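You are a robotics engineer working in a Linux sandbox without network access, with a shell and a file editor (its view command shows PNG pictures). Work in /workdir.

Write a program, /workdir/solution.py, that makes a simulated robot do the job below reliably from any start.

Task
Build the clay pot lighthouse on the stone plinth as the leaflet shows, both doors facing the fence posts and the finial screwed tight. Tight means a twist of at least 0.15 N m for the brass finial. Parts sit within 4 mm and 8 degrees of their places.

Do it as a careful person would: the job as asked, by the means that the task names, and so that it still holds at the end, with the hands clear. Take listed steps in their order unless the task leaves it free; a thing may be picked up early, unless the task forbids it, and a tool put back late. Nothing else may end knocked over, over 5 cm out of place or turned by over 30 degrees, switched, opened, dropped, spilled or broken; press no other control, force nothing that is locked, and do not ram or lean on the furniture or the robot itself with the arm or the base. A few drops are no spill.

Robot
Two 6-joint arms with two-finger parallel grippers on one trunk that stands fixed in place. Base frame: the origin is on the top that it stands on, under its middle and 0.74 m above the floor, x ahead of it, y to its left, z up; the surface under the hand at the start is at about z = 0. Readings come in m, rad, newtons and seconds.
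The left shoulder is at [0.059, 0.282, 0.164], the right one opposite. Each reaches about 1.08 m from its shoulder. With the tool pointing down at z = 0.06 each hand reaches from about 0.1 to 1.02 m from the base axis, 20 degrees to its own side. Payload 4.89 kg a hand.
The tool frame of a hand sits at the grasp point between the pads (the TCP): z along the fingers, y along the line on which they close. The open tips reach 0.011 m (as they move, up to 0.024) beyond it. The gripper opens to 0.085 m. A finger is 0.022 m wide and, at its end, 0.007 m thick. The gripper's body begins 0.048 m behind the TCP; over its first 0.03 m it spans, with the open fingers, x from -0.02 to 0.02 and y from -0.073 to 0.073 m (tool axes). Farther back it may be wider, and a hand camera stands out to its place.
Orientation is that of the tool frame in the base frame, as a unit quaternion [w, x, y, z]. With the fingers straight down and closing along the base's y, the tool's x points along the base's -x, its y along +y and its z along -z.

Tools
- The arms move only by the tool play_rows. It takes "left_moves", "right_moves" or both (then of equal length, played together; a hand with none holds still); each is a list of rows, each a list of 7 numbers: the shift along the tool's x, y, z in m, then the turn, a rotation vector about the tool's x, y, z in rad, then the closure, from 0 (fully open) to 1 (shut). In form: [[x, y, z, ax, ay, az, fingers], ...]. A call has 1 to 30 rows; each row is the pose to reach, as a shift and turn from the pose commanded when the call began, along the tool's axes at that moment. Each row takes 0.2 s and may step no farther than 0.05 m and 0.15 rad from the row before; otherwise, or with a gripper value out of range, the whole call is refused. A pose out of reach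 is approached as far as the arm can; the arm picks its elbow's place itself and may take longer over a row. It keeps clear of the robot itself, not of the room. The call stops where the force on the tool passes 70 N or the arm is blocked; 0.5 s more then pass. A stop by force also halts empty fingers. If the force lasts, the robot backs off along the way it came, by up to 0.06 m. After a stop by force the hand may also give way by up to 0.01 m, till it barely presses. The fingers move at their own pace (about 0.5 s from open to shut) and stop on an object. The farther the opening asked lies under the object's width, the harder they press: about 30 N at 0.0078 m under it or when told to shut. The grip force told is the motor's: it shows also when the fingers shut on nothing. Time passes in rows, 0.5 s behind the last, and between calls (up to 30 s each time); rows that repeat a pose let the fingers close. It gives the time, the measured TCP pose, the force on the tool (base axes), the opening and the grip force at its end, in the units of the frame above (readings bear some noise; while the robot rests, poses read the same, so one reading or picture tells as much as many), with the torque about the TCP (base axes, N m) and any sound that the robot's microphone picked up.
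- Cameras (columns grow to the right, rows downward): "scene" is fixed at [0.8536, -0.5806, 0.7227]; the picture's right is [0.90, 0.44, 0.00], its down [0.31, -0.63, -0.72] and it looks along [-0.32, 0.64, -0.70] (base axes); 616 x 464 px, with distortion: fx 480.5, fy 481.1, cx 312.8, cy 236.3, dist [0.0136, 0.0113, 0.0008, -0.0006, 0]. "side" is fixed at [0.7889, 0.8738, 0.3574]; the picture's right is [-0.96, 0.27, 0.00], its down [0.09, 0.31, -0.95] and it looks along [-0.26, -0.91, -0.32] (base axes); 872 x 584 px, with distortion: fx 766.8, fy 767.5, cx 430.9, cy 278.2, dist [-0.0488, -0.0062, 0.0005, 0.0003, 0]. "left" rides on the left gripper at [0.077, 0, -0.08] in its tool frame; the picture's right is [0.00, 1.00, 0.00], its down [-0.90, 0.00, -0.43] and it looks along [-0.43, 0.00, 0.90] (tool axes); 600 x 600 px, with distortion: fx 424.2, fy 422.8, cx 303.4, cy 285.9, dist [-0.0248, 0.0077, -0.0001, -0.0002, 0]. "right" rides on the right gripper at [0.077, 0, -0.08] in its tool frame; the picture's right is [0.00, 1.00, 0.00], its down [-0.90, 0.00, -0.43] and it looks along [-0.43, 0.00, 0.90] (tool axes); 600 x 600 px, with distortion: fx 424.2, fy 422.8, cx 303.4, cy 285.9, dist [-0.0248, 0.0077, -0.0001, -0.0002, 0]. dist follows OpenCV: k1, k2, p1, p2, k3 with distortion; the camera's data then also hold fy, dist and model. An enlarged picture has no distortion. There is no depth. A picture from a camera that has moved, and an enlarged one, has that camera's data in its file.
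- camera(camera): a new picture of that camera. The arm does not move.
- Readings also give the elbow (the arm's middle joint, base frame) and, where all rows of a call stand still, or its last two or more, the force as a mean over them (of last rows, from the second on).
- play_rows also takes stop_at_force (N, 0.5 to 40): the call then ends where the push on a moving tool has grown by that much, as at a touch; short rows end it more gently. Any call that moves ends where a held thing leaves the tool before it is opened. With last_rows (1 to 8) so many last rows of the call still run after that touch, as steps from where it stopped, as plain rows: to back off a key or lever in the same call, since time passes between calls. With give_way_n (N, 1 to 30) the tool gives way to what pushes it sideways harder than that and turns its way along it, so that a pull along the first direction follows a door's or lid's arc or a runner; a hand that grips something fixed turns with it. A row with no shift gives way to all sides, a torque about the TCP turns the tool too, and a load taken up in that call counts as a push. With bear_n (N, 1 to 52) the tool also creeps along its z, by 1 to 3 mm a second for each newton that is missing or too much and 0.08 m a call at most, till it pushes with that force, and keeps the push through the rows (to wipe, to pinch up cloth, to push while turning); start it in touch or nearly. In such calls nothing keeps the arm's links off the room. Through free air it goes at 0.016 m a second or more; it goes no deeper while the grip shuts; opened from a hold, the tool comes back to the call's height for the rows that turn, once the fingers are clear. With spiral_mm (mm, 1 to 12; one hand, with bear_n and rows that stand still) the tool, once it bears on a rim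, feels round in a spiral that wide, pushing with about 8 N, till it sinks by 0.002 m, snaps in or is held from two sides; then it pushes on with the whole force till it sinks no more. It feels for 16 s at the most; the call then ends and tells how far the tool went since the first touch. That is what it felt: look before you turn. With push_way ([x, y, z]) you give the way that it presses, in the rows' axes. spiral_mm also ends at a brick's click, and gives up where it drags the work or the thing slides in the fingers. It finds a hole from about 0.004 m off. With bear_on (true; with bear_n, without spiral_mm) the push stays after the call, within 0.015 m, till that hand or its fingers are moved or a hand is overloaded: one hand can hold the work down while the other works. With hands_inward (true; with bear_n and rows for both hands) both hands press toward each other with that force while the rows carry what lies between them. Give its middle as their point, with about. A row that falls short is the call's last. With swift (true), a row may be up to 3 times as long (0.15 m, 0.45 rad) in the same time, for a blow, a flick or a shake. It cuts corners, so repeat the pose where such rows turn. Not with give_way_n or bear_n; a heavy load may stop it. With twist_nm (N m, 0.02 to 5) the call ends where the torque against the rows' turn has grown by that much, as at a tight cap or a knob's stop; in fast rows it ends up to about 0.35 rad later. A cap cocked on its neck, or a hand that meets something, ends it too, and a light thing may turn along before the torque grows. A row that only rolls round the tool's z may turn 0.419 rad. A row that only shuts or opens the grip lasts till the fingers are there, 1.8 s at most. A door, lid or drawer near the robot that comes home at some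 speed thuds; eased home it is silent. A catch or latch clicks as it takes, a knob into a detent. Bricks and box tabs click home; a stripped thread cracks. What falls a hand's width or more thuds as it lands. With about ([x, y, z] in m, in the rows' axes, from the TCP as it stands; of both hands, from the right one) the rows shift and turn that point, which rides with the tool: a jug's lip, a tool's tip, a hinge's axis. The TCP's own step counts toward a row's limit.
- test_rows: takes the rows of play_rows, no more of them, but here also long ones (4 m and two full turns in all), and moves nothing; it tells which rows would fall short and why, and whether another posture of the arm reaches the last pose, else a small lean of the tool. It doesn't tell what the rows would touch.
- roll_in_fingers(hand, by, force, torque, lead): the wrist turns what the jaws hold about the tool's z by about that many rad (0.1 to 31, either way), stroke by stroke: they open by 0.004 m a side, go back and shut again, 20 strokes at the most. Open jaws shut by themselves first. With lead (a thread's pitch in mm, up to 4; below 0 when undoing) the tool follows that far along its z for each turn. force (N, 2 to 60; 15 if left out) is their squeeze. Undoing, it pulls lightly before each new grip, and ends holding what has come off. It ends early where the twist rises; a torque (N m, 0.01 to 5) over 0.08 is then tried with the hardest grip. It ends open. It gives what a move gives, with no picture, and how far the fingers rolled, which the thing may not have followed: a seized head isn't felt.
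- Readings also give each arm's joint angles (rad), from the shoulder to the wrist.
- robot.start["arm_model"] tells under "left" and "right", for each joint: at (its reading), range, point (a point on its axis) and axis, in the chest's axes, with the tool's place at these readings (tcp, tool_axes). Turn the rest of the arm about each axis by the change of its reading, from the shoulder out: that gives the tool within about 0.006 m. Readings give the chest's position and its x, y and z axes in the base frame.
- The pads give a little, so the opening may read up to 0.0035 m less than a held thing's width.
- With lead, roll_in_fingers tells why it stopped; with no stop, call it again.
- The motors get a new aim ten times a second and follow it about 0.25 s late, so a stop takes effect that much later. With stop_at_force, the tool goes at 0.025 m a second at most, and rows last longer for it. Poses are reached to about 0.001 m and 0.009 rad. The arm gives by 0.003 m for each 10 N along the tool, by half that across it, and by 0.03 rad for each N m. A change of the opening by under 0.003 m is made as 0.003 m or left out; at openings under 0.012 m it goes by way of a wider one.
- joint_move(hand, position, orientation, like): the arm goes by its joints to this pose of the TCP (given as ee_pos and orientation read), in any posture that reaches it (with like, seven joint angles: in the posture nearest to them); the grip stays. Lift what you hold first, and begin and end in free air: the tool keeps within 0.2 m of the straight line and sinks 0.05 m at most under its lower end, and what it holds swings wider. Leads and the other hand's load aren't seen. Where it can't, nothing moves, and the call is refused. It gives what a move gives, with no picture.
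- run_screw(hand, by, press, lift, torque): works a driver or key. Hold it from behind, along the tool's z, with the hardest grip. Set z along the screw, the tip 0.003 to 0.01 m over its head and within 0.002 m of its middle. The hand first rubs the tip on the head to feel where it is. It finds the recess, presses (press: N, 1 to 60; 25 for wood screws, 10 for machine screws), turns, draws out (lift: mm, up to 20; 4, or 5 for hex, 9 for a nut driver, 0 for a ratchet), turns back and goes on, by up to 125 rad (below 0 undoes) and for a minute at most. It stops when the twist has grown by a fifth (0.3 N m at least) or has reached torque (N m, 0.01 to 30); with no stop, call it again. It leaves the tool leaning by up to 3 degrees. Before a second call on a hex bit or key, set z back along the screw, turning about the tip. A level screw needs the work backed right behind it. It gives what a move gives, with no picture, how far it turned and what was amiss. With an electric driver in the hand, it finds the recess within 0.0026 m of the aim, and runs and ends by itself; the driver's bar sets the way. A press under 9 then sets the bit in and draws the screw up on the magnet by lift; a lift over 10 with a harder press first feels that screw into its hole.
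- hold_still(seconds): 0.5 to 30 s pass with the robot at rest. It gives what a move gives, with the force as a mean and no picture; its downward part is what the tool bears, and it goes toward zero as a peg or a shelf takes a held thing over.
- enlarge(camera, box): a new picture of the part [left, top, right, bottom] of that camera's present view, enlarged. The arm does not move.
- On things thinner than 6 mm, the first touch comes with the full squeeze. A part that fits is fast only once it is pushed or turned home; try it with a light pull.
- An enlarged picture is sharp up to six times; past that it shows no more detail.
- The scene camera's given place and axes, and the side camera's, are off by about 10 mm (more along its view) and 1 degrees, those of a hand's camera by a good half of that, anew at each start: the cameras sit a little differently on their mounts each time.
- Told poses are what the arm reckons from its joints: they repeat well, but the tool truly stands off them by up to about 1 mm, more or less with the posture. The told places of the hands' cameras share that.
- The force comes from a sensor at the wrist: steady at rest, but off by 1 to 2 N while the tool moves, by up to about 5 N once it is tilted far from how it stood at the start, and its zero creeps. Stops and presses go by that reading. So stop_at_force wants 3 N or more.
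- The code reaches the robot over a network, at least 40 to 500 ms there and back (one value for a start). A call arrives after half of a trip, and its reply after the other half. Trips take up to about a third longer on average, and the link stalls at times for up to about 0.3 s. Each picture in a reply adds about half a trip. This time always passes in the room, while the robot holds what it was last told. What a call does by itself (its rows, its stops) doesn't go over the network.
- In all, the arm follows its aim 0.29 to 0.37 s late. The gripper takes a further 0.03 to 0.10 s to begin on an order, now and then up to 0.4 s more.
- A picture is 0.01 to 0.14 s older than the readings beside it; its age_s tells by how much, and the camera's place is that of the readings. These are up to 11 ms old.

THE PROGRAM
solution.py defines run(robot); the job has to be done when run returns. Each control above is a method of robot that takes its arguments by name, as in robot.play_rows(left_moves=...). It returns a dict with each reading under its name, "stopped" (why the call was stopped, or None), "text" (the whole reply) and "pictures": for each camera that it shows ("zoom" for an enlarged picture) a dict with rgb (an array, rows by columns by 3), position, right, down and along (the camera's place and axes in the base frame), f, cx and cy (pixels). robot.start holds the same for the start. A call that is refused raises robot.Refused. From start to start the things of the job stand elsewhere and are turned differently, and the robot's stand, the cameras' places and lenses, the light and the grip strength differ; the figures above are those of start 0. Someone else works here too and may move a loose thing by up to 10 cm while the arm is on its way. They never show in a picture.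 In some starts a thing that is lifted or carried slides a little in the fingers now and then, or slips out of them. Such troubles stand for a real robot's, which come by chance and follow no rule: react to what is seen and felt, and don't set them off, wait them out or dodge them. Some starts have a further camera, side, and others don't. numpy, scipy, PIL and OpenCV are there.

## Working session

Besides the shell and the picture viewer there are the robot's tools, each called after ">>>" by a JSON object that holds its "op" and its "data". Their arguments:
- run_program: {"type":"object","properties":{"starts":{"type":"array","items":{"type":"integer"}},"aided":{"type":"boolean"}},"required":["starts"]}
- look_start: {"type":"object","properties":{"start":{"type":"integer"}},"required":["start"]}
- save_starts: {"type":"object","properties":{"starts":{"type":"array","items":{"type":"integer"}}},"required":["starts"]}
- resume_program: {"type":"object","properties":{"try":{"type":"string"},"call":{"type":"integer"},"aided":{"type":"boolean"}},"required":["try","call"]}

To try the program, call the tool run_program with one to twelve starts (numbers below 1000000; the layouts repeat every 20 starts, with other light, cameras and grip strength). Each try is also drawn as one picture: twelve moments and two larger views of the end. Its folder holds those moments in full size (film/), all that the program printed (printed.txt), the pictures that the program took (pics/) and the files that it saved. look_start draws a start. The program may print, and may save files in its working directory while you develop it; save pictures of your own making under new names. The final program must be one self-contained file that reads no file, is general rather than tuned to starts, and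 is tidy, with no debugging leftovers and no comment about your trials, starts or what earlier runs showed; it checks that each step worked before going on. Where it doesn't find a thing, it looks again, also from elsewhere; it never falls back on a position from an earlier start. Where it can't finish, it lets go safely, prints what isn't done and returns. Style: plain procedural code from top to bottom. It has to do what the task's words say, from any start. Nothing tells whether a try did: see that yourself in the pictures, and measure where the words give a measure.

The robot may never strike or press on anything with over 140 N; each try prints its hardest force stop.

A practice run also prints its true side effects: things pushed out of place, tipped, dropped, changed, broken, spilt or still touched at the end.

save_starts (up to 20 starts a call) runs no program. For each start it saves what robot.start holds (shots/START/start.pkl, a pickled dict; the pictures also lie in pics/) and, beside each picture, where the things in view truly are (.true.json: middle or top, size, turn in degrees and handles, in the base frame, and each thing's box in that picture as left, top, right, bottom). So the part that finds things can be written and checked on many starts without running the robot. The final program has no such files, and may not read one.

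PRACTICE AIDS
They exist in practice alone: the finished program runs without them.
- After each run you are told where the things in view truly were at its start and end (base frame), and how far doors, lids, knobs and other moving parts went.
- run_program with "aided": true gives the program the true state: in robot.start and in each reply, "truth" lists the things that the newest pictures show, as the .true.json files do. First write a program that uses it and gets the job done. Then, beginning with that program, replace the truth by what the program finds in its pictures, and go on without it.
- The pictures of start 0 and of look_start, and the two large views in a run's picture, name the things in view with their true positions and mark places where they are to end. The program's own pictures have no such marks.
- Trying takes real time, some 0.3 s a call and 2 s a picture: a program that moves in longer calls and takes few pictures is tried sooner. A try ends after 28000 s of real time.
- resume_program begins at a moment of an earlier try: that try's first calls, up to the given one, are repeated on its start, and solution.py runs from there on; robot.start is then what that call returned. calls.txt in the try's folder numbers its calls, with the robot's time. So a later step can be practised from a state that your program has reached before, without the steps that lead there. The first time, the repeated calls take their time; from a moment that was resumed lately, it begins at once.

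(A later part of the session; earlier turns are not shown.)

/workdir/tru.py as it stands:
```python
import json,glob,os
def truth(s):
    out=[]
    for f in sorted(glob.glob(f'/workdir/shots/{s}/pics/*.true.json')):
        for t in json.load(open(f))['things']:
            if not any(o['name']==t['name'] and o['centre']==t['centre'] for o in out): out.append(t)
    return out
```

```bash
cd /workdir && sed -n 600,1213p dev/m.py; cat dev/foot.py
```

```text
        mask_robot(view)
    map_bench(views, plinths["right"])
    STATE.update({"plinth": plinths, "leaflet gaps": {hand: leaflet_gaps(hand) for hand in HANDS}})
    log("leaflet", STATE["leaflet"]["p"] * 1000, np.degrees(rotvec(STATE["leaflet"]["R"])), STATE["leaflet"]["score"])  # DEV
    take_stock(views, undisturbed=True)
    search_bench()


# ---------------------------------------------------------------- planning

# Grips: the hand's tilt from the part's axis (degrees), the height at which the fingers' middle
# line meets that axis and how far the tips go past it (mm), and how little the grip is liked.
# Tilts of 90 degrees and more are for parts that have fallen over.
DISCS = ("saucer", "lantern roof", "cottage roof")
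GRIPS = {
    "spacer": [(0, 26, 12, 0), (20, 26, 12, 0.2), (-20, 26, 12, 0.4), (40, 24, 12, 0.2), (60, 23, 12, 0.2),
               (65, 27, 10, 0.5), (60, 20, 3, 2), (70, 20, 4, 2), (90, 18, 7, 1)],
    "bead": [(0, 24, 12, 0), (20, 24, 10, 0.5), (-20, 24, 10, 0.7), (60, 18, 6, 3), (70, 18, 7, 3), (90, 13, 9, 1)],
    "finial": [(0, 14, 11, 0), (25, 17, 10, 2), (-25, 17, 10, 2), (60, 14, 4, 3), (70, 14, 5, 3),
               (90, 8, 8, 1), (-90, 8, 8, 1)],
    "post": [(0, 37, 12, 0), (20, 37, 10, 0.5), (-20, 37, 10, 0.7), (40, 39, 9, 1), (60, 33, 0, 2), (70, 33, 2, 2),
             (50, 28, -1, 3), (-50, 28, -1, 3), (90, 22, 5, 1), (-90, 22, 5, 1)],
    **dict.fromkeys(DISCS, [
        (0, 14, 12, 0), (20, 25.1, 20.6, 1.5), (-20, 25.1, 20.6, 1.5), (35, 18.8, 12.8, 2.5), (-35, 18.8, 12.8, 2.5),
        (90, 4, 9, 2), (-90, 4, 9, 2), (-100, 4, 4, 2), (115, 4, 5, 2), (-120, 1, 4, 2), (138, 4, 4, 1),
        (138, 2, 3, 2), (-150, 4, 4, 1), (180, 4, 5, 1)]),
    **{kind: [(tilt, 1000 * KINDS[kind]["height"] - below, 12, dislike) for tilt, below, dislike in
              ((0, 10, 0), (20, 10, 0.2), (-20, 10, 0.4), (40, 12, 0.2), (60, 14, 0.2), (68, 14, 0.4))]
       + [(tilt, 6, 10, 2) for tilt in (105, -105, 140, -140)] for kind in KINDS if "pot" in kind}}
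SPARE, APPROACH, LIFT = 0.014, 0.04, 0.05
LYING = 0.9
TIPPING = [(np.radians(50), 0), (np.radians(64), 0.015)]
NO_PLAN = dict(cost=np.inf)
EASY, DETOUR = 8, 2


def make_grip(kind, tilt, hold, past, dislike):
    """The TCP in the part's frame before any roll, and the width that the pads meet."""
    R = hand_axes(0.0, np.radians(tilt))
    tips = (hold * UP + past * R[:, 2]) / 1000
    pad = tips + grid(-0.011, 0.012, -0.036, 0.001, 0.002, 0).reshape(-1, 3) @ R[:, [0, 2, 1]].T
    skin = surface(kind, 0.001)
    skin = skin[cKDTree(pad[:, ::2]).query(skin[:, ::2], distance_upper_bound=0.0015)[0] < 1]
    width = 2 * skin[:, 1].max()
    return dict(p=tips - tip_reach(width) * R[:, 2], R=R, width=width, tilt=tilt, dislike=dislike)


@functools.cache
def grips(kind):
    return [make_grip(kind, *grip) for grip in GRIPS[kind]]


def grip_pose(part, grip, roll):
    R = part["R"] @ turn(np.multiply.outer(roll, UP))
    return part["p"] + R @ grip["p"], R @ grip["R"]


def standoff(p, R):
    return p - 0.06 * R[..., 2] + 0.05 * UP, R


def cheapest(plans):
    return min([NO_PLAN, *plans], key=lambda plan: plan["cost"])


def access(hand, part, grip, scene):
    """For each roll, how crowded it is to have the hand on a part there: coming or going open,
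    and raising or lowering it shut."""
    p, R = grip_pose(part, grip, ROLLS)
    cost, level = np.full(len(ROLLS), np.inf), (abs(R[:, 2, 1]) < 0.35) & (R[:, 2, 2] < -0.25)
    if level.any():
        p, R = p[level], R[level]
        back = p - APPROACH * R[..., 2]
        way = [np.linspace(standoff(p, R)[0], back, 3)[:2], np.linspace(back, p, 4),
               np.linspace(p, p + part.get("clear", LIFT) * UP, 5)]
        q = joints_for(hand, np.concatenate(way), R[None])
        room = np.minimum(leeway(hand, q[:6], grip["width"] + SPARE, scene).min(0),
                          leeway(hand, q[6:], grip["width"], scene).min(0))
        smooth = abs(np.diff(q, axis=0)).max((0, 2)) < 0.7
        cost[level] = np.where(smooth, crowding(room), np.inf) + grip["dislike"] / 2 + crossing(hand, p) / 2
    return cost


def rated(part, scene):
    """A part's pose with the cost of having each hand on it, by each grip and roll."""
    costs = np.full((len(HANDS), len(grips(part["kind"])), len(ROLLS)), np.inf)
    for (h, hand), (g, grip) in itertools.product(enumerate(HANDS), enumerate(grips(part["kind"]))):
        failures = STATE["failed"].count((hand, grip["tilt"]))
        if failures < PATIENCE and not (part.get("screw") and grip["tilt"]):
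            costs[h, g] = access(hand, part, grip, scene) + failures / 2 + 0.15 * (hand != STATE["busy"])
    return dict(part, costs=costs)


def plan_move(start, end, yaw=None):
    """The best hand, grip and roll between two rated poses. A part with a door keeps the given yaw there."""
    shifts = ROLLS - ROLLS[:, None]
    cost = start["costs"][..., None] + end["costs"][..., None, :]
    cost += 0.1 * abs(np.angle(np.exp(1j * (shifts - yaw_of(start["R"] @ end["R"].T)))))
    if yaw is not None:
        cost[..., np.cos(shifts - yaw) < 0.99] = np.inf
    h, g, take, put = np.unravel_index(cost.argmin(), cost.shape)
    return dict(cost=cost.min(), hand=HANDS[h], grip=grips(start["kind"])[g], roll=ROLLS[take], yaw=shifts[take, put],
                goal=dict(end, door=yaw is not None))


def free_spots(part, count):
    """Roomy places on the bare bench, well apart from each other."""
    radius = max(KINDS[part["kind"]]["radius"], KINDS[part["kind"]]["height"] * 0.6 * (lean(part) > LYING))
    points = STATE["bench"] * [1, 1, 0]
    bare = cv2.morphologyEx(STATE["bare"].astype(np.uint8), cv2.MORPH_CLOSE, np.ones((3, 3)))
    fine = cv2.distanceTransform(bare, cv2.DIST_L2, 3) * 0.003 > radius + 0.012
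    points = points[::4, ::4][fine[::4, ::4]]
    for slab in STATE["boards"] + [dict(STATE["plinth"]["right"], half=PLINTH_HALF)]:
        points = points[(abs((points - slab["p"]) @ slab["R"])[:, :2] - slab["half"]).max(1) > radius + 0.015]
    points = points[(points[:, 0] > 0.28) & (points[:, 0] < 0.65)]
    room = obstacles(part).query(points + 0.02 * UP)[0]
    merit = np.minimum(room, 0.12) - 0.08 * np.linalg.norm(points - part["p"], axis=1)
    chosen = []
    for k in np.argsort(-merit):
        if len(chosen) < count and room[k] > radius + 0.02 and all(
                np.linalg.norm(points[k] - other) > 0.07 for other in chosen):
            chosen.append(points[k])
    return [dict(resting(part["kind"], point), flat=True) for point in chosen]


def fallen_stops(spot):
    """Other ways to put a part down at a spot: as it may have fallen, or a disc aslant on its edge,
    from where it tips upright. At the steeper slant the hand can't come quite down to the bench."""
    kind = spot["kind"]
    stops = [dict(stop, flat=False) for stop in toppled(kind, spot["p"])]
    if kind in DISCS:
        stops = [stop for stop in stops if lean(stop) > 2]
        for (angle, height), heading in itertools.product(TIPPING, HEADINGS):
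            R, edge = turn_z(heading) @ turn([0, angle, 0]), [KINDS[kind]["radius"], 0, 0]
            stops.append(dict(kind=kind, p=spot["p"] + height * UP + (turn_z(heading) - R) @ edge, R=R, ends=spot))
    return stops


def without(part, planner, *arguments):
    """What a planner finds once a part has been taken away."""
    everything = STATE["loose"]
    STATE["loose"] = [other for other in everything if other is not part]
    plan = planner(*arguments)
    STATE["loose"] = everything
    return plan


def plan_stopover(start, goal, scene):
    """A move to a free place from which the goal is easier to reach, in one more move or in two."""
    spots = [rated(spot, scene) for spot in free_spots(start, 6)]
    fallen = [rated(stop, scene) for spot in spots[:3] if lean(start) > LYING for stop in fallen_stops(spot)]
    for stop in spots + fallen:
        stop["onward"] = plan_move(stop, goal) if stands(stop) or not goal["door"] else NO_PLAN
    ways = [stop for stop in spots + fallen if stop.get("ends", stop)["onward"]["cost"] < np.inf]
    best = NO_PLAN
    for stop in spots + fallen:
        onward = stop.get("ends", stop)["onward"]
        first = plan_move(start, stop, -onward["yaw"] if start["door"] and goal["door"] else None)
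        rest = onward["cost"]
        if first["cost"] + 2 * DETOUR < best["cost"] and lean(start) > LYING and "ends" not in stop:
            rest = min([rest] + [plan_move(stop, way)["cost"] + DETOUR + way.get("ends", way)["onward"]["cost"]
                                 for way in ways])
        best = cheapest([best, dict(first, cost=first["cost"] + DETOUR + 3 * lean(stop) + rest)])
    return best


def plan_step(parts, goal):
    """The best first move for any of these parts toward the goal."""
    direct, detours = [], []
    for part in parts:
        scene = obstacles(part)
        ends = rated(part, scene), rated(goal, scene)
        if part["door"] or not goal["door"]:
            direct.append(dict(plan_move(*ends, 0 if goal["door"] else None), part=part))
        detours.append((part, *ends, scene))
    plan = cheapest(direct)
    if plan["cost"] > EASY:
        plan = cheapest([plan] + [dict(plan_stopover(*rest), part=part) for part, *rest in detours])
    return plan


def plan_clearing(parts, goal):
    """A move that takes another part out of the way."""
    def distance(other):
        return min(np.hypot(*(other["p"] - thing["p"])[:2]) for thing in parts + [goal])

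    others = [other for other in STATE["loose"] if other["kind"] != goal["kind"] and distance(other) < 0.15]
    moves = []
    for other in sorted(others, key=distance)[:4]:
        scene = obstacles(other)
        start = rated(other, scene)
        move = cheapest(plan_move(start, rated(spot, scene)) for spot in free_spots(other, 5))
        if move["cost"] < np.inf:
            gain = min(without(other, plan_step, parts, goal)["cost"], 100 + 1000 * distance(other))
            moves.append(dict(move, cost=move["cost"] + gain, part=other))
    return cheapest(moves)


def choose_move(goal):
    """Plans the next move for a step, looking closer at parts where the plan depends on it."""
    while True:
        parts = [part for part in STATE["loose"] if part["kind"] == goal["kind"]]
        if not parts:
            raise Trouble(f"no {goal['kind']} was found")
        known = [part for part in parts if part["sure"]]
        if goal["door"] and known and not known[0]["door"] and lean(known[0]) < LYING:
            learn_door(known[0], [])
        plan = plan_step(known, goal)
        if plan["cost"] > EASY and len(known) < len(parts):
            examine(next(part for part in parts if not part["sure"]))
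            continue
        for part in parts:
            if plan["cost"] > EASY and part["kind"] in REVERSIBLE and lean(part) > LYING:
                part.update(flipped(part))
                reverse = plan_step([part], goal)
                if reverse["cost"] < plan["cost"]:
                    plan = reverse
                else:
                    part.update(flipped(part))
        if plan["cost"] > 50:
            plan = cheapest([plan, plan_clearing(parts, goal)])
        if plan["cost"] == np.inf:
            raise Trouble(f"there is no room to take the {goal['kind']}")
        return plan


# ---------------------------------------------------------------- taking and setting down

RINGS = [radius * turn_z(2 * np.pi * k / count + 100 * radius)[:, 0]
         for radius, count in ((0, 1), (0.0015, 5), (0.003, 10)) for k in range(count)]
PITCH, TORQUE, LEAST_TORQUE = 1.25, 0.25, 0.17


def squared(R):
    """A held part's axes in the tool's frame, once the pads have turned it parallel to them."""
    return turn(np.cross(R[:, 2], unit(R[:, 2] * [1, 0, 1]))) @ R


def take(plan):
    """Goes to a part, looking three times on the way in, grips it and lifts it clear."""
    hand, part, grip, roll = (plan[key] for key in ("hand", "part", "grip", "roll"))
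    STATE["opening"][hand] = OPEN
    go(hand, *standoff(*grip_pose(part, grip, roll)))
    views = [snap(hand)]
    confirm(part, views)
    STATE["opening"][hand] = grip["width"] + SPARE
    for short, step in ((APPROACH, 0.02), (0, 0.005), (0, 0.002)):
        p, R = grip_pose(part, grip, roll)
        guard = {} if short else dict(stop_at_force=5)
        if not slide(hand, p - short * R[:, 2], R, step, **guard) and np.linalg.norm(pose(hand)[0] - p) > 0.0025:
            forget(part)
            raise Trouble(f"the fingers met something by the {part['kind']}")
        if len(views) < 3:
            views.append(snap(hand))
            confirm(part, views)
    bearing, seen = find_door(views, part) if part["door"] else (0, False)
    log("door", np.degrees(bearing), seen) if part["door"] else None  # DEV
    set_fingers(hand, 0)
    forget(part)
    width = float(reading(hand, "width"))
    log("gripped", "%.1f %.1f" % (width * 1000, grip["width"] * 1000))  # DEV
    if abs(width - grip["width"]) > 0.006:
        raise Trouble(f"the fingers missed the {part['kind']}")
    p, R = pose(hand)
    axes = squared(R.T @ part["R"] @ turn_z(bearing * seen))
    STATE["held"] = dict(posed(part["kind"], (centre(part) - p) @ R * [1, 0, 1], axes), width=width, door=part["door"],
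                         goals=[plan["goal"]], yaw=plan["yaw"], misses=0, on_rod=part.get("clear") == 0)
    STATE["clear"] = p[2] + part.get("clear", LIFT)
    rise(hand, part.get("clear", LIFT), 0.005 if "clear" in part else 0.015, touching=True)


def measure_held(view):
    """Measures how the part sits between the pads; gives False where it can't be made out."""
    view = dict(view, screens=[])
    p, R = view["tool"]
    guess, in_tool = held_part(), np.kron(np.eye(2), R.T)
    tight, loose = (np.diag(1 / np.array(give)) @ in_tool for give in (
        (0.008, 0.012, 0.008, 0.0007, 0.002, 0.0005), (0.03, 0.2, 0.03, 0.006, 0.002, 0.006)))
    part = fit_part([view], guess, tight, (0.002, 0.0015, 0.001, 0.001), trust=0.75)
    slid = best_scored(fit_part([view], dict(guess, p=guess["p"] - drop * UP), loose,
                                (0.006, 0.004, 0.003, 0.002, 0.001, 0.001), trust=0.75) for drop in (0, 0.005, 0.011))
    for name, fit in (("tight", part), ("loose", slid)):  # DEV
        log("held", name, (centre(fit) - centre(guess)) @ R * 1000, np.degrees(rotvec(fit["R"] @ guess["R"].T) @ R), "%.2f" % fit["score"], "y %.2f" % ((centre(fit) - p) @ R[:, 1] * 1000))  # DEV
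    if slid["score"] > max(part["score"] + 0.1, 0.55):
        part = slid
    if part["score"] > 0.45:
        STATE["held"].update(posed(part["kind"], (centre(part) - p) @ R * [1, 0, 1], squared(R.T @ part["R"])))
    return part["score"] > 0.2


def located(hand, goal, yaw=0.0):
    """A goal where this hand finds it now, turned by a yaw."""
    if "place" in goal:
        plinth = STATE["plinth"][hand]
        goal = dict(goal, p=plinth["p"] + plinth["R"] @ goal["place"], R=plinth["R"])
    return dict(goal, R=goal["R"] @ turn_z(yaw))
< truncated lines 297-315 >
... scene) + 0.3 * np.minimum(ROLLS, 2 * np.pi - ROLLS)
        best = 0 if goal.get("door") else cost.argmin()
        choices.append(dict(cost=cost[best] + 10 * lean(end), goal=goal, yaw=held["yaw"] + ROLLS[best]))
    choice = cheapest(choices)
    if choice["cost"] == np.inf:
        raise Trouble(f"there is no room to set the {held['kind']} down")
    return choice["goal"], choice["yaw"]


def hover(hand):
    """Carries the held part to over its goal, and measures both anew from there."""
    plinth_has_moved()
    for _ in range(3):
        goal, yaw = choose_goal(hand)
        go(hand, *holding_pose(located(hand, goal, yaw), goal.get("clear", LIFT)))
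        STATE["clear"] = pose(hand)[0][2]
        view = snap(hand)
        if not measure_held(view) and "place" in goal:
            raise Trouble(f"the {goal['kind']} has shifted in the fingers")
        if not plinth_has_moved():
            break
    if "place" in goal:
        track_plinth(view)
    goal = located(hand, goal, yaw)
    slide(hand, *holding_pose(goal, goal.get("clear", LIFT)))
    return goal


def sink(hand, depth, step, force):
    """Lowers the hand till it touches, first easing off whatever pushes it sideways."""
    p, R = STATE["aim"][hand]
    push = (reading(hand, "contact_force") - STATE["free"]) * [1, 1, 0]
    if np.linalg.norm(push) > 1.2:
        slide(hand, p + unit(push) * min(0.0002 + np.linalg.norm(push) / 4500, 0.0015), R, touching=True)
    return rise(hand, -depth, step, touching=True, stop_at_force=force)


def bring_to_entry(hand, goal, shift=0):
    slide(hand, *holding_pose(goal, goal["entry"] + 0.003, shift), 0.005, stop_at_force=5)
    if height_over(goal) > goal["entry"] + 0.006:
        raise Trouble(f"the {goal['kind']} met something over its place")
    STATE["free"] = reading(hand, "contact_force")


def thread_on(hand, goal):
    """Feels for the hole in widening rings till the part sinks."""
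    for shift in RINGS:
        bring_to_entry(hand, goal, shift)
        for _ in range(2):
            sink(hand, height_over(goal) - goal["entry"] + 0.0055, 0.001, 4)
            log("thread", shift * 1000, (held_part()["p"] - goal["p"] - goal["entry"] * UP) * 1000, reading(hand, "contact_force") - STATE["free"])  # DEV
            if height_over(goal) < goal["entry"] - 0.004:
                return
        rise(hand, goal["entry"] + 0.003 - height_over(goal))
    raise Trouble(f"the {goal['kind']} doesn't go on")


def seat(hand, goal):
    """Takes the part straight down till it rests."""
    touches = 0
    for _ in range(14):
        height = height_over(goal)
        log("seat", (held_part()["p"] - goal["p"]) * 1000, reading(hand, "contact_force") - STATE["free"])  # DEV
        if height < 0.007:
            sink(hand, height + 0.004, 0.0008, 5)
            touches += 1
            log("seated", (held_part()["p"] - goal["p"]) * 1000, reading(hand, "contact_force") - STATE["free"])  # DEV
            if height_over(goal) < 0.0025 or touches > 2 or "place" not in goal:
                return
        elif not sink(hand, min(height - 0.005, 0.04), 0.004, 12 if "place" in goal else 5):
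            if "place" not in goal and height_over(goal) < 0.025:
                return
    raise Trouble(f"the {goal['kind']} sticks")


def meet_thread(hand, goal):
    """Sets the finial lightly on the rod's tip."""
    bring_to_entry(hand, goal)
    for _ in range(2):
        touched = not sink(hand, height_over(goal) - goal["entry"] + 0.005, 0.0008, 4)
        log("thread", touched, (held_part()["p"] - goal["p"] - goal["entry"] * UP) * 1000, reading(hand, "contact_force") - STATE["free"])  # DEV
    if not touched and height_over(goal) < goal["entry"] - 0.0045:
        raise Trouble("the finial doesn't meet the rod")


def screw_tight(hand, goal):
    """Turns the finial down the rod's thread till the wrist feels the torque, with the finial low.

    Where the pads slip on the seated finial, less torque is asked for, but still enough."""
    low, torque, STATE["held"] = holding_pose(goal, 0)[0][2], TORQUE, None
    STATE["opening"][hand] = 2 * KINDS["finial"]["radius"] + SPARE
    for by in (20, 13, 8, 6, 6, 6, 6, 6):
        stopped = call("roll_in_fingers", hand=hand, by=by, lead=PITCH, torque=torque)["stopped"]
        height = pose(hand)[0][2] - low
        log("screw", stopped, STATE["reply"].get("fingers rolled"), "%.1f" % (height * 1000), torque)  # DEV
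        if "torque asked" in str(stopped) and height < 0.004:
            print(f"The finial took a twist of {torque:.2f} N m.")
            return
        if stopped and height >= 0.004:
            call("roll_in_fingers", hand=hand, by=-3, lead=-PITCH)
        elif height < -0.0005:
            torque = max(torque - 0.04, LEAST_TORQUE)
            set_fingers(hand, STATE["opening"][hand])
            rise(hand, 0.0005 - height)
    raise Trouble("the finial doesn't get tight")


def let_go(hand):
    """Opens the fingers a little and backs off."""
    width = STATE["held"]["width"] + SPARE if STATE["held"] else STATE["opening"][hand] or OPEN
    STATE["held"] = None
    set_fingers(hand, min(width, OPEN))
    p, R = pose(hand)
    slide(hand, p - APPROACH * R[:, 2], R, 0.012)
    STATE["opening"][hand] = OPEN
    slide(hand, *standoff(p, R))


def set_down(hand):
    """Brings the held part to its goal and lets go of it there; gives that goal."""
    held = STATE["held"]
    goal = located(hand, held["goals"][0], held["yaw"]) if held["on_rod"] else hover(hand)
    STATE.update(free=reading(hand, "contact_force"), last=goal["p"])
    checkpoint("hover")  # DEV
    if "place" in goal and not held["on_rod"]:
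        (meet_thread if goal["screw"] else thread_on)(hand, goal)
        if plinth_has_moved():
            raise Trouble(f"the {goal['kind']} has missed the plinth")
    (screw_tight if goal.get("screw") else seat)(hand, goal)
    let_go(hand)
    return dict(goal.get("ends", goal), door=held["door"], sure=stands(goal))


# ---------------------------------------------------------------- the job


def leaflet_steps():
    """Each part's seat in the plinth's frame, the height over it at which its hole meets the
    rod, the dowel or the deck, and the height at which it is clear of them."""
    steps = []
    for peg, tip, kinds in ((ROD, KINDS["rod"]["height"], ORDER[:9]), (DOWEL, KINDS["dowel"]["height"], ORDER[9:11])):
        top = DECK
        for kind in kinds:
            profile = KINDS[kind]["profile"]
            ceiling = profile[0, 1]
            foot = max(top - ceiling, DECK)
            steps.append(dict(kind=kind, place=peg + foot * UP, entry=tip - foot - ceiling, clear=tip - foot + 0.02))
            top = foot + (profile[-2, 1] if kind == "saucer" else KINDS[kind]["height"])
    for hole in HOLES:
        steps.append(dict(kind="post", place=hole - HOLE_DEPTH * UP, entry=HOLE_DEPTH, clear=HOLE_DEPTH + 0.03,
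                          sunk=HOLE_DEPTH + 0.001))
    return [dict(step, number=number, door=step["kind"] in DOORS, screw=step["kind"] == "finial")
            for number, step in enumerate(steps)]


def seen_at_seat(step, view, raised=0.0):
    """The step's part as a view shows it at its seat, or None."""
    seat_ = located(view["hand"], step)
    seat_["p"] = seat_["p"] + raised * UP
    part = fit_part([view], seat_, ties(0.02, 0.0015, 0.001), (0.003, 0.002, 0.0012), trust=0.7)
    log("placed", step["kind"], (centre(part) - centre(seat_)) * 1000, "lean %.1f score %.2f" % (np.degrees(lean(part)), part["score"]))  # DEV
    if part["score"] > 0.5 and np.linalg.norm(centre(part) - centre(seat_)) < 0.0035 and lean(part) < 0.1:
        return part
    return None


def accept(step, view, tight):
    """Counts a step as done if a view shows its part seated, with the door to the fence and the
    finial tight. A seated part that fails in these counts as loose again. Gives False for an empty seat."""
    track_plinth(view)
    part = seen_at_seat(step, view)
    if step["screw"] and not tight:
        part = part or seen_at_seat(step, view, 0.005)
    if part is None:
        return False
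    part["flat"] = part["sure"] = done = True
    if step["screw"] and not tight:
        part["clear"], done = 0, False
    elif step["door"]:
        STATE["loose"].append(part)
        learn_door(part, [view])
        forget(part)
        error = np.degrees(yaw_of(part["R"] @ STATE["plinth"]["right"]["R"].T))
        log("door error %.1f" % error)  # DEV
        done = abs(error) < 5
    STATE["built" if done else "loose"].append(part)
    return True


def look_for_seated(step, tight=False):
    """Looks at a step's seat from two sides, and accepts what stands there."""
    seat_ = located("right", step)
    return any(accept(step, look_at(centre(seat_), seat_["R"] @ [1, side, 2]), tight) for side in (-0.7, 0.7))


def advance(step):
    """One move toward a step: a part goes to its seat, or to a free place on the way there."""
    if not STATE["held"]:
        plinth_has_moved()
        plan = choose_move(located("right", step))
        log("plan", plan["part"]["kind"], "cost %.1f" % plan["cost"], plan["hand"], "tilt", plan["grip"]["tilt"], "roll %.0f yaw %.0f" % (np.degrees(plan["roll"]), np.degrees(plan["yaw"])), plan["part"]["p"] * 1000, plan["goal"]["p"] * 1000)  # DEV
        STATE["trying"] = (plan["hand"], plan["grip"]["tilt"])
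        take(plan)
    hand = STATE["busy"]
    part = set_down(hand)
    if "place" not in part:
        STATE["loose"].append(part)
        if part["sure"]:
            confirm(part, [snap(hand)])
        return
    plinth_has_moved()
    if not accept(step, snap(hand), tight=True) and not look_for_seated(step, tight=True):
        raise Trouble(f"the {step['kind']} isn't on its seat")


def put_aside():
    """Makes the free places on the bench the held part's goals."""
    spots = free_spots(held_part(), 10)
    STATE["held"].update(goals=spots + [stop for spot in spots[:3] for stop in fallen_stops(spot)], yaw=0.0)


def recover(step):
    """Gets clear after a trouble. A part still held is tried once more and then put aside;
    a part that was lost is looked for."""
    hand, held = STATE["busy"], STATE["held"]
    STATE["failed"].append(STATE["trying"])
    if held:
        rise(hand, max(STATE["clear"] - pose(hand)[0][2], 0), 0.005, touching=True)
        held["misses"] += 1
        if held["misses"] > 1:
            put_aside()
        return
    if STATE["opening"][hand] < OPEN:
        STATE["opening"][hand] = max(STATE["opening"][hand], reading(hand, "width") + SPARE)
        let_go(hand)
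    plinth_has_moved()
    near_seat = np.hypot(*(STATE["last"] - located("right", step)["p"])[:2]) < 0.05
    if step["kind"] in missing_kinds() and near_seat:
        look_for_seated(step)
    if missing_kinds():
        search_near(STATE["last"])


def undone():
    done = [part["number"] for part in STATE["built"]]
    return [step for step in leaflet_steps() if step["number"] not in done]


def build():
    """Works through the leaflet, with a limited number of moves for each part."""
    while undone():
        step, troubled = undone()[0], False
        STATE["failed"] = []
        for _ in range(30):
            checkpoint("step")  # DEV
            try:
                recover(step) if troubled else advance(step)
                troubled = False
            except Trouble as trouble:
                print("Trouble:", trouble)
                log("TROUBLE", trouble)  # DEV
                troubled = True
            if STATE["built"] and STATE["built"][-1]["number"] == step["number"]:
                break
        else:
            raise Trouble(f"the {step['kind']} couldn't be brought to its place")


def withdraw():
    """Puts down what is still held and takes the hand out of the way."""
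    hand = STATE["busy"]
    if STATE["held"]:
        try:
            rise(hand, max(STATE["clear"] - pose(hand)[0][2], 0), 0.005, touching=True)
            put_aside()
            STATE["loose"].append(set_down(hand))
        except Trouble:
            rise(hand, -pose(hand)[0][2], 0.005, stop_at_force=5)
    if STATE["opening"][hand] < OPEN:
        let_go(hand)
    park(hand)


def run(robot):
    unknown_bench = dict(p=np.array([0.5, 0.04, 0]), R=np.eye(3), half=np.array([0.28, 0.22]), top=0.235)
    STATE.update(robot=robot, reply=robot.start, mount={hand: np.zeros(6) for hand in HANDS}, wood={}, plinth={},
                 watched={}, opening=dict.fromkeys(HANDS, OPEN), busy=None, held=None, trying=None, loose=[],
                 built=[], last=unknown_bench["p"], boards=[unknown_bench], failed=[])
    STATE["aim"] = {hand: pose(hand) for hand in HANDS}
    try:
        if not resumed():  # DEV
            survey()  # DEVINDENT
        build()
    except Trouble as trouble:
        print("Stopped:", trouble)
    try:
        withdraw()
    except Trouble as trouble:
        print("The hand isn't clear:", trouble)
    print("Not done: " + ", ".join(step["kind"] for step in undone()) if undone() else "The lighthouse is built.")


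import pickle, os, time, traceback
np.set_printoptions(precision=1, suppress=True, linewidth=200)
DEV = dict(n=0, views=0)
def log(*a):
    with open("trace.txt", "a") as f:
        print("%4d %6.1f" % (DEV["n"], STATE["reply"]["time"]), *a, file=f)
def trace(name, arguments, reply):
    DEV["n"] += 1
    if name == "camera": return
    h = "left" if "left_moves" in arguments or arguments.get("hand") == "left" else "right"
    rows = arguments.get(h + "_moves", [])
    with open("moves.txt", "a") as f:
        print(DEV["n"], reply.get("time"), name, h, len(rows), reading(h, "ee_pos") * 1000, "F", reply[h + "_contact_force"], "T", reply[h + "_wrist_torque"], "w", reply[h + "_width"], reply[h + "_grasp_force"], reply[h + "_joint angles"], str(reply["stopped"])[:150], file=f)
    if reply["stopped"] and "as much as was asked" not in reply["stopped"]: log("STOP", reply["stopped"])
def keep(view):
    os.makedirs("views", exist_ok=True)
    v = dict(view); img = v.pop("img"); v.pop("free")
    v["png"] = cv2.imencode(".png", np.round(img).astype(np.uint8))[1]
    v["held"] = STATE["held"]; v["mount"] = dict(STATE["mount"]); v["wood"] = dict(STATE["wood"])
    pickle.dump(v, open("views/%04d.pkl" % DEV["n"], "wb"))
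def checkpoint(tag):
    os.makedirs("states", exist_ok=True)
    pickle.dump({k: v for k, v in STATE.items() if k != "robot"}, open("states/%04d_%s.pkl" % (DEV["n"], tag), "wb"))
    if tag == "step" and len(STATE["built"]) >= STOP_AFTER: raise SystemExit
def resumed():
    if not RESUME: return False
    reply = STATE["reply"]
    STATE.update(pickle.load(open(RESUME, "rb")))
    if "left_ee_pos" in reply: STATE["reply"] = reply
    DEV["n"] = int(os.path.basename(RESUME)[:4])
    return True
_run = run
def run(robot):
    try:
        _run(robot)
    except SystemExit:
        pass
    except Exception:
        print(traceback.format_exc()[-1500:])
    checkpoint("end")
```

```bash
cd /workdir && sed -n 893,920p dev/m.py; cat /tmp/lev.py; cat dev/lv.py; cat /tmp/moved.py
```

```text
        plinth = STATE["plinth"][hand]
        goal = dict(goal, p=plinth["p"] + plinth["R"] @ goal["place"], R=plinth["R"])
    return dict(goal, R=goal["R"] @ turn_z(yaw))


def holding_pose(goal, height, shift=0):
    """The TCP's pose that has the held part this high over its goal."""
    R = goal["R"] @ STATE["held"]["R"].T
    return goal["p"] + height * UP + shift - R @ STATE["held"]["p"], R


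def height_over(goal):
    return held_part()["p"][2] - goal["p"][2]


def choose_goal(hand):
    """The best of the held part's goals and its yaw there, for the way that it is held."""
    held, scene, choices = STATE["held"], obstacles(), []
    grip = dict(p=-held["p"] @ held["R"], R=held["R"].T, width=held["width"], dislike=0)
    for goal in held["goals"]:
        end = located(hand, goal, held["yaw"])
        cost = access(hand, dict(end, p=end["p"] + 0.002 * UP), grip, scene) + 0.3 * np.minimum(ROLLS, 2 * np.pi - ROLLS)
        best = 0 if goal.get("door") else cost.argmin()
        choices.append(dict(cost=cost[best] + 10 * lean(end), goal=goal, yaw=held["yaw"] + ROLLS[best]))
    choice = cheapest(choices)
    if choice["cost"] == np.inf:
        raise Trouble(f"there is no room to set the {held['kind']} down")
    return choice["goal"], choice["yaw"]
from dev.lv import *
from tru import truth
NAME={'white pot':'white tower pot','red pot':'red tower pot','small pot':'small tower pot','spacer':'cane spacer','saucer':'gallery saucer','bead':'lantern bead','finial':'brass finial','post':'fence post'}
for r in sorted(glob.glob('runs/01[789]_*')+glob.glob('runs/025_*')):
    r=r[5:]; L=int(r.split('start')[1])%20; state(r,0); T=truth(L)
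    tb=[t for t in T if 'board' in t['name']]
    out=[]
    for b in STATE['boards']:
        t=min(tb,key=lambda t:np.linalg.norm(np.array(t['centre'][:2])-b['p'][:2]))
        out.append('%s %.0f s%.2f'%(((b['p'][:2]-t['centre'][:2])*1000).round(),np.degrees(yaw_of(b['R']))-(t['yaw']-90),b['score']))
    for p in STATE['loose']:
        ts=[t for t in T if t['name']==NAME.get(p['kind'],p['kind'])]
        if not ts: continue
        t=min(ts,key=lambda t:np.linalg.norm(np.array(t['centre'])-centre(p)))
        d=(centre(p)-t['centre'])*1000
        if np.linalg.norm(d)>3.5 and np.linalg.norm(d)<30: out.append('!! %s %s lean %.0f/%.0f score %.2f'%(p['kind'],d.round(),np.degrees(lean(p)),t['tilt'],p['score']))
    print(r,out)
import sys,pickle,glob,os; sys.path.insert(0,'/workdir'); sys.path.insert(0,'/workdir/dev')
import solution as M
from solution import *
from show import show
from mont import mont
from PIL import Image
def rundir(r): return r if '/' in r else '/workdir/runs/'+r
def state(r,n=None):
    fs=sorted(glob.glob(rundir(r)+'/states/*.pkl'))
    f=[f for f in fs if n is None or int(os.path.basename(f)[:4])<=n]
    S=pickle.load(open((f or fs[:1])[-1],'rb')); STATE.clear(); STATE.update(S); return S
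def view(r,n):
    v=pickle.load(open(rundir(r)+'/views/%04d.pkl'%n,'rb'))
    v['img']=cv2.imdecode(v.pop('png'),1).astype(np.float32); v.setdefault('screens',[]); v.setdefault('robot',np.c_[carried(*v['tool'],finger_balls(v.get('width',0)))]); mask_robot(v); v['n']=n; return v
def numbers(r): return [int(os.path.basename(f)[:4]) for f in sorted(glob.glob(rundir(r)+'/views/*.pkl'))]
def img(v): return Image.fromarray(v['img'].astype(np.uint8))
M.log=lambda *a:print(*a)
LAYOUTS={int(r.split('start')[1])%20:r[5:] for r in sorted(glob.glob('runs/01[789]_*'))}
def upgrade(r):
    """old state -> new model"""
    f='/tmp/leaf_%s.pkl'%r
    if r<'020':
        if not os.path.exists(f):
            ns=numbers(r); pickle.dump(fit_stand([view(r,n) for n in ns[:6]+ns[10:16]],STATE['leaflet'],(14,10,7,5,3,2),leaflet_outline),open(f,'wb'))
        STATE['leaflet']=pickle.load(open(f,'rb'))
    STATE.setdefault('failed',[]); STATE['leaflet gaps']={h:leaflet_gaps(h) for h in HANDS}
_up=upgrade
def upgrade(r):
    _up(r)
    for p in STATE['loose']: p.setdefault('sure',p['flat'] or p.get('examined',False))
def showplan(plan):
    if plan['cost']==np.inf: return 'none'
    g=plan['goal']
    return 'cost %.1f %s %s tilt %d roll %.0f yaw %.0f from %s to %s lean %.0f heading %.0f'%(plan['cost'],plan['part']['kind'],plan['hand'],plan['grip']['tilt'],np.degrees(plan['roll']),np.degrees(plan['yaw']),(centre(plan['part'])*1000).round(),'GOAL' if 'place' in g else (g['p']*1000).round(),np.degrees(lean(g)),np.degrees(np.arctan2(g['R'][1,2],g['R'][0,2])))
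import sys,glob,numpy as np,cv2
from PIL import Image
out=[]
runs=sorted(r for p in sys.argv[1:] for r in glob.glob('runs/'+p))
for r in runs:
    fs=sorted(f for f in glob.glob(r+'/film/*') if 'end' not in f)
    a,b=(np.array(Image.open(f).convert('RGB')).astype(int) for f in (fs[3],fs[-1]))
    d=np.clip(abs(a-b)*3,0,255).astype(np.uint8)[20:340,150:550]
    d=cv2.resize(d,(300,240),interpolation=cv2.INTER_AREA)
    cv2.putText(d,r[5:],(3,14),0,0.5,(0,255,0),1)
    out.append(d)
while len(out)%5: out.append(0*out[0])
Image.fromarray(np.vstack([np.hstack(out[i:i+5]) for i in range(0,len(out),5)])).save('/tmp/a.png')
```

```bash
cd /workdir && cat /tmp/allplan.py; echo ------; cat /tmp/fp.py; echo ------; cat /tmp/fall.py; echo -----; cat /tmp/h.py; ls runs | tail -20; df -h /workdir | tail -1
```

```text
from dev.lv import *
import time,sys
M.log=lambda *a:None
for L in map(int,sys.argv[1:]):
    r=LAYOUTS[L]
    state(r,0); upgrade(r)
    for p in STATE['loose']:
        p['sure']=True
        if L==7 and lean(p)>1: p.update(flipped(p))
    for p in STATE['loose']:
        if p['kind'] in DOORS: p['door']=True
    t0=time.time(); out=[]
    for step in leaflet_steps():
        STATE['failed']=[]
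        for k in range(5):
            try: plan=M.choose_move(located('right',step))
            except Trouble as e:
                out.append('  !!%s'%e); break
            part=plan['part']; g=plan['goal']
            p,R=grip_pose(part,plan['grip'],plan['roll'])
            q=joints_for(plan['hand'],p,R)
            gap=STATE['leaflet gaps'][plan['hand']](q[None,:2])[0]*1000
            if plan['cost']>6 or 'place' not in g or gap<5: out.append('  %d '%step['number']+showplan(plan)+' gap %.0f'%gap)
            STATE['busy']=plan['hand']
            for h in HANDS: STATE['idle'][h]=joints_for(h,*park_pose(h))
            STATE['loose']=[x for x in STATE['loose'] if x is not part]
            new=dict(located(plan['hand'],g.get('ends',g),plan['yaw']),sure=True,door=part['door']); new.pop('costs',None); new.pop('onward',None)
            if 'place' in g: STATE['built'].append(new); break
            STATE['loose'].append(new)
    print('layout',L,r,'%.0fs'%(time.time()-t0)); print('\n'.join(out),flush=True)
------
from dev.lv import *
import time,sys,copy
M.log=lambda *a:None
for L in map(int,sys.argv[1:]):
    r=LAYOUTS[L]
    state(r,0); upgrade(r)
    old=STATE['loose']; STATE['loose']=[]
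    ns=numbers(r); views=[view(r,n) for n in ns[:6]+ns[10:16]]
    t0=time.time()
    take_stock(views,undisturbed=True)
    out=[]
    for p in STATE['loose']:
        d=min([np.linalg.norm(centre(p)-centre(o)) for o in old if o['kind']==p['kind']]+[1])
        if d>0.002 or p['score']<0.7 or not p['sure']: out.append('%s d %.1f score %.2f lean %.0f sure %s door %s'%(p['kind'],d*1000,p['score'],np.degrees(lean(p)),p['sure'],p['door']))
    print(L,'%.0fs'%(time.time()-t0),'missing',missing_kinds(),out,flush=True)
------
from dev.lv import *
import time,sys
M.log=lambda *a:None
rng=np.random.default_rng(int(sys.argv[1]))
steps=leaflet_steps()
for num,ang in eval(sys.argv[3])*int(sys.argv[2]):
    L=rng.integers(20); r=LAYOUTS[L]
    state(r,0); upgrade(r)
    for h in HANDS: STATE['idle'][h]=joints_for(h,*park_pose(h))
    for s in steps[:num+1]:
        p=[p for p in STATE['loose'] if p['kind']==s['kind']][0]
        STATE['loose']=[x for x in STATE['loose'] if x is not p]
        if s is not steps[num]: STATE['built'].append(located('right',s))
    kind=steps[num]['kind']
    while True:
        pt=np.array([rng.uniform(0.3,0.68),rng.uniform(-0.35,0.45),0.0])
        pt[2]=DECK if on_deck(pt) else 0
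        for b in STATE['boards']:
            if (abs((pt-b['p'])@b['R'])[:2]<b['half']).all(): pt[2]=BOARD_TOP
        part=resting(kind,pt,np.radians(ang),rng.uniform(0,6.28))
        pts=part['p']+surface(kind)@part['R'].T
        if obstacles().query(pts)[0].min()>0.003 and not under_leaflet(pt) and slab_gap(pts+0.001*UP).min()>0: break
    part.update(sure=True,door=False,flat=False); STATE['loose'].append(part)
    if kind in('post','spacer'):
        others=[x for x in STATE['loose'] if x['kind']==kind and x is not part]; STATE['loose']=[x for x in STATE['loose'] if not any(x is o for o in others)]
    print(kind,ang,'layout',L,(pt*1000).round()); STATE['failed']=[]
    for k in range(5):
        t0=time.time()
        try: plan=M.choose_move(located('right',steps[num]))
        except Trouble as e:
            print('   !!',e); break
        print('    ',showplan(plan),'%.0fs'%(time.time()-t0),flush=True)
        part=plan['part']; g=plan['goal']; STATE['busy']=plan['hand']
        if 'place' in g: break
        STATE['loose']=[x for x in STATE['loose'] if x is not part]
        new=dict(located(plan['hand'],g.get('ends',g),plan['yaw']*('ends' not in g)),sure=True); new['door']=stands(new) and new['kind'] in DOORS
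        new.pop('costs',None); new.pop('onward',None)
        STATE['loose'].append(new)
-----
import glob,re,sys
for f in sorted(glob.glob('runs/025_*/trace.txt')+glob.glob('runs/019_*/trace.txt')+glob.glob('runs/018_*/trace.txt')):
    L=open(f).read().split('\n'); plan=''
    for i,l in enumerate(L):
        if ' plan ' in l: plan=l
        if ' held tight' in l:
            b=L[i+1]
            sa=float(l.split(']')[-1].split()[0]); sb=float(b.split(']')[-1].split()[0])
            if sb>max(sa+0.1,0.55):
                nxt=[x for x in L[i:i+40] if ' seated ' in x or 'TROUBLE' in x or 'screw' in x][:1]
                print(f[5:16],l[:4],re.search(r'plan (.*) cost',plan)[1],re.search(r'tilt \S+',plan)[0],sa,b[23:],'|',nxt[0][12:60] if nxt else '')
019_start47
019_start48
019_start59
020_start48
021_start59
022_start44
023_start44
024_start38
025_start60
025_start63
025_start64
025_start66
025_start67
025_start68
025_start70
025_start71
025_start74
025_start75
025_start78
025_start79
/dev/vda        252G   14G   68G  18% /
```

```bash
cd /workdir && sed -i 's/    for b in STATE\[.boards.\]:/    for b in STATE["boards"] if tb else ():/' /tmp/lev.py && python3 /tmp/lev.py; python3 /tmp/moved.py '025_*'
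```

```text
017_start10 []
017_start3 []
017_start4 ['!! post [-4.  1.  1.] lean 90/90 score 0.64']
017_start7 []
018_start22 []
018_start25 []
018_start26 []
018_start28 ['!! post [ -1. -10.  15.] lean 0/90 score 0.61']
018_start29 []
018_start31 []
018_start32 []
018_start39 []
019_start20 []
019_start21 []
019_start33 []
019_start34 []
019_start35 []
019_start36 []
019_start37 []
019_start38 []
019_start44 []
019_start47 []
019_start48 []
019_start59 []
025_start60 []
025_start63 []
025_start64 ['!! spacer [-0.  1. -9.] lean 0/0 score 0.63', '!! spacer [-0. -1. -9.] lean 0/0 score 0.78']
025_start66 []
025_start67 ['!! red pot [0. 0. 3.] lean 9/11 score 0.89']
025_start68 []
025_start70 []
025_start71 []
025_start74 []
025_start75 []
025_start78 []
025_start79 []
```

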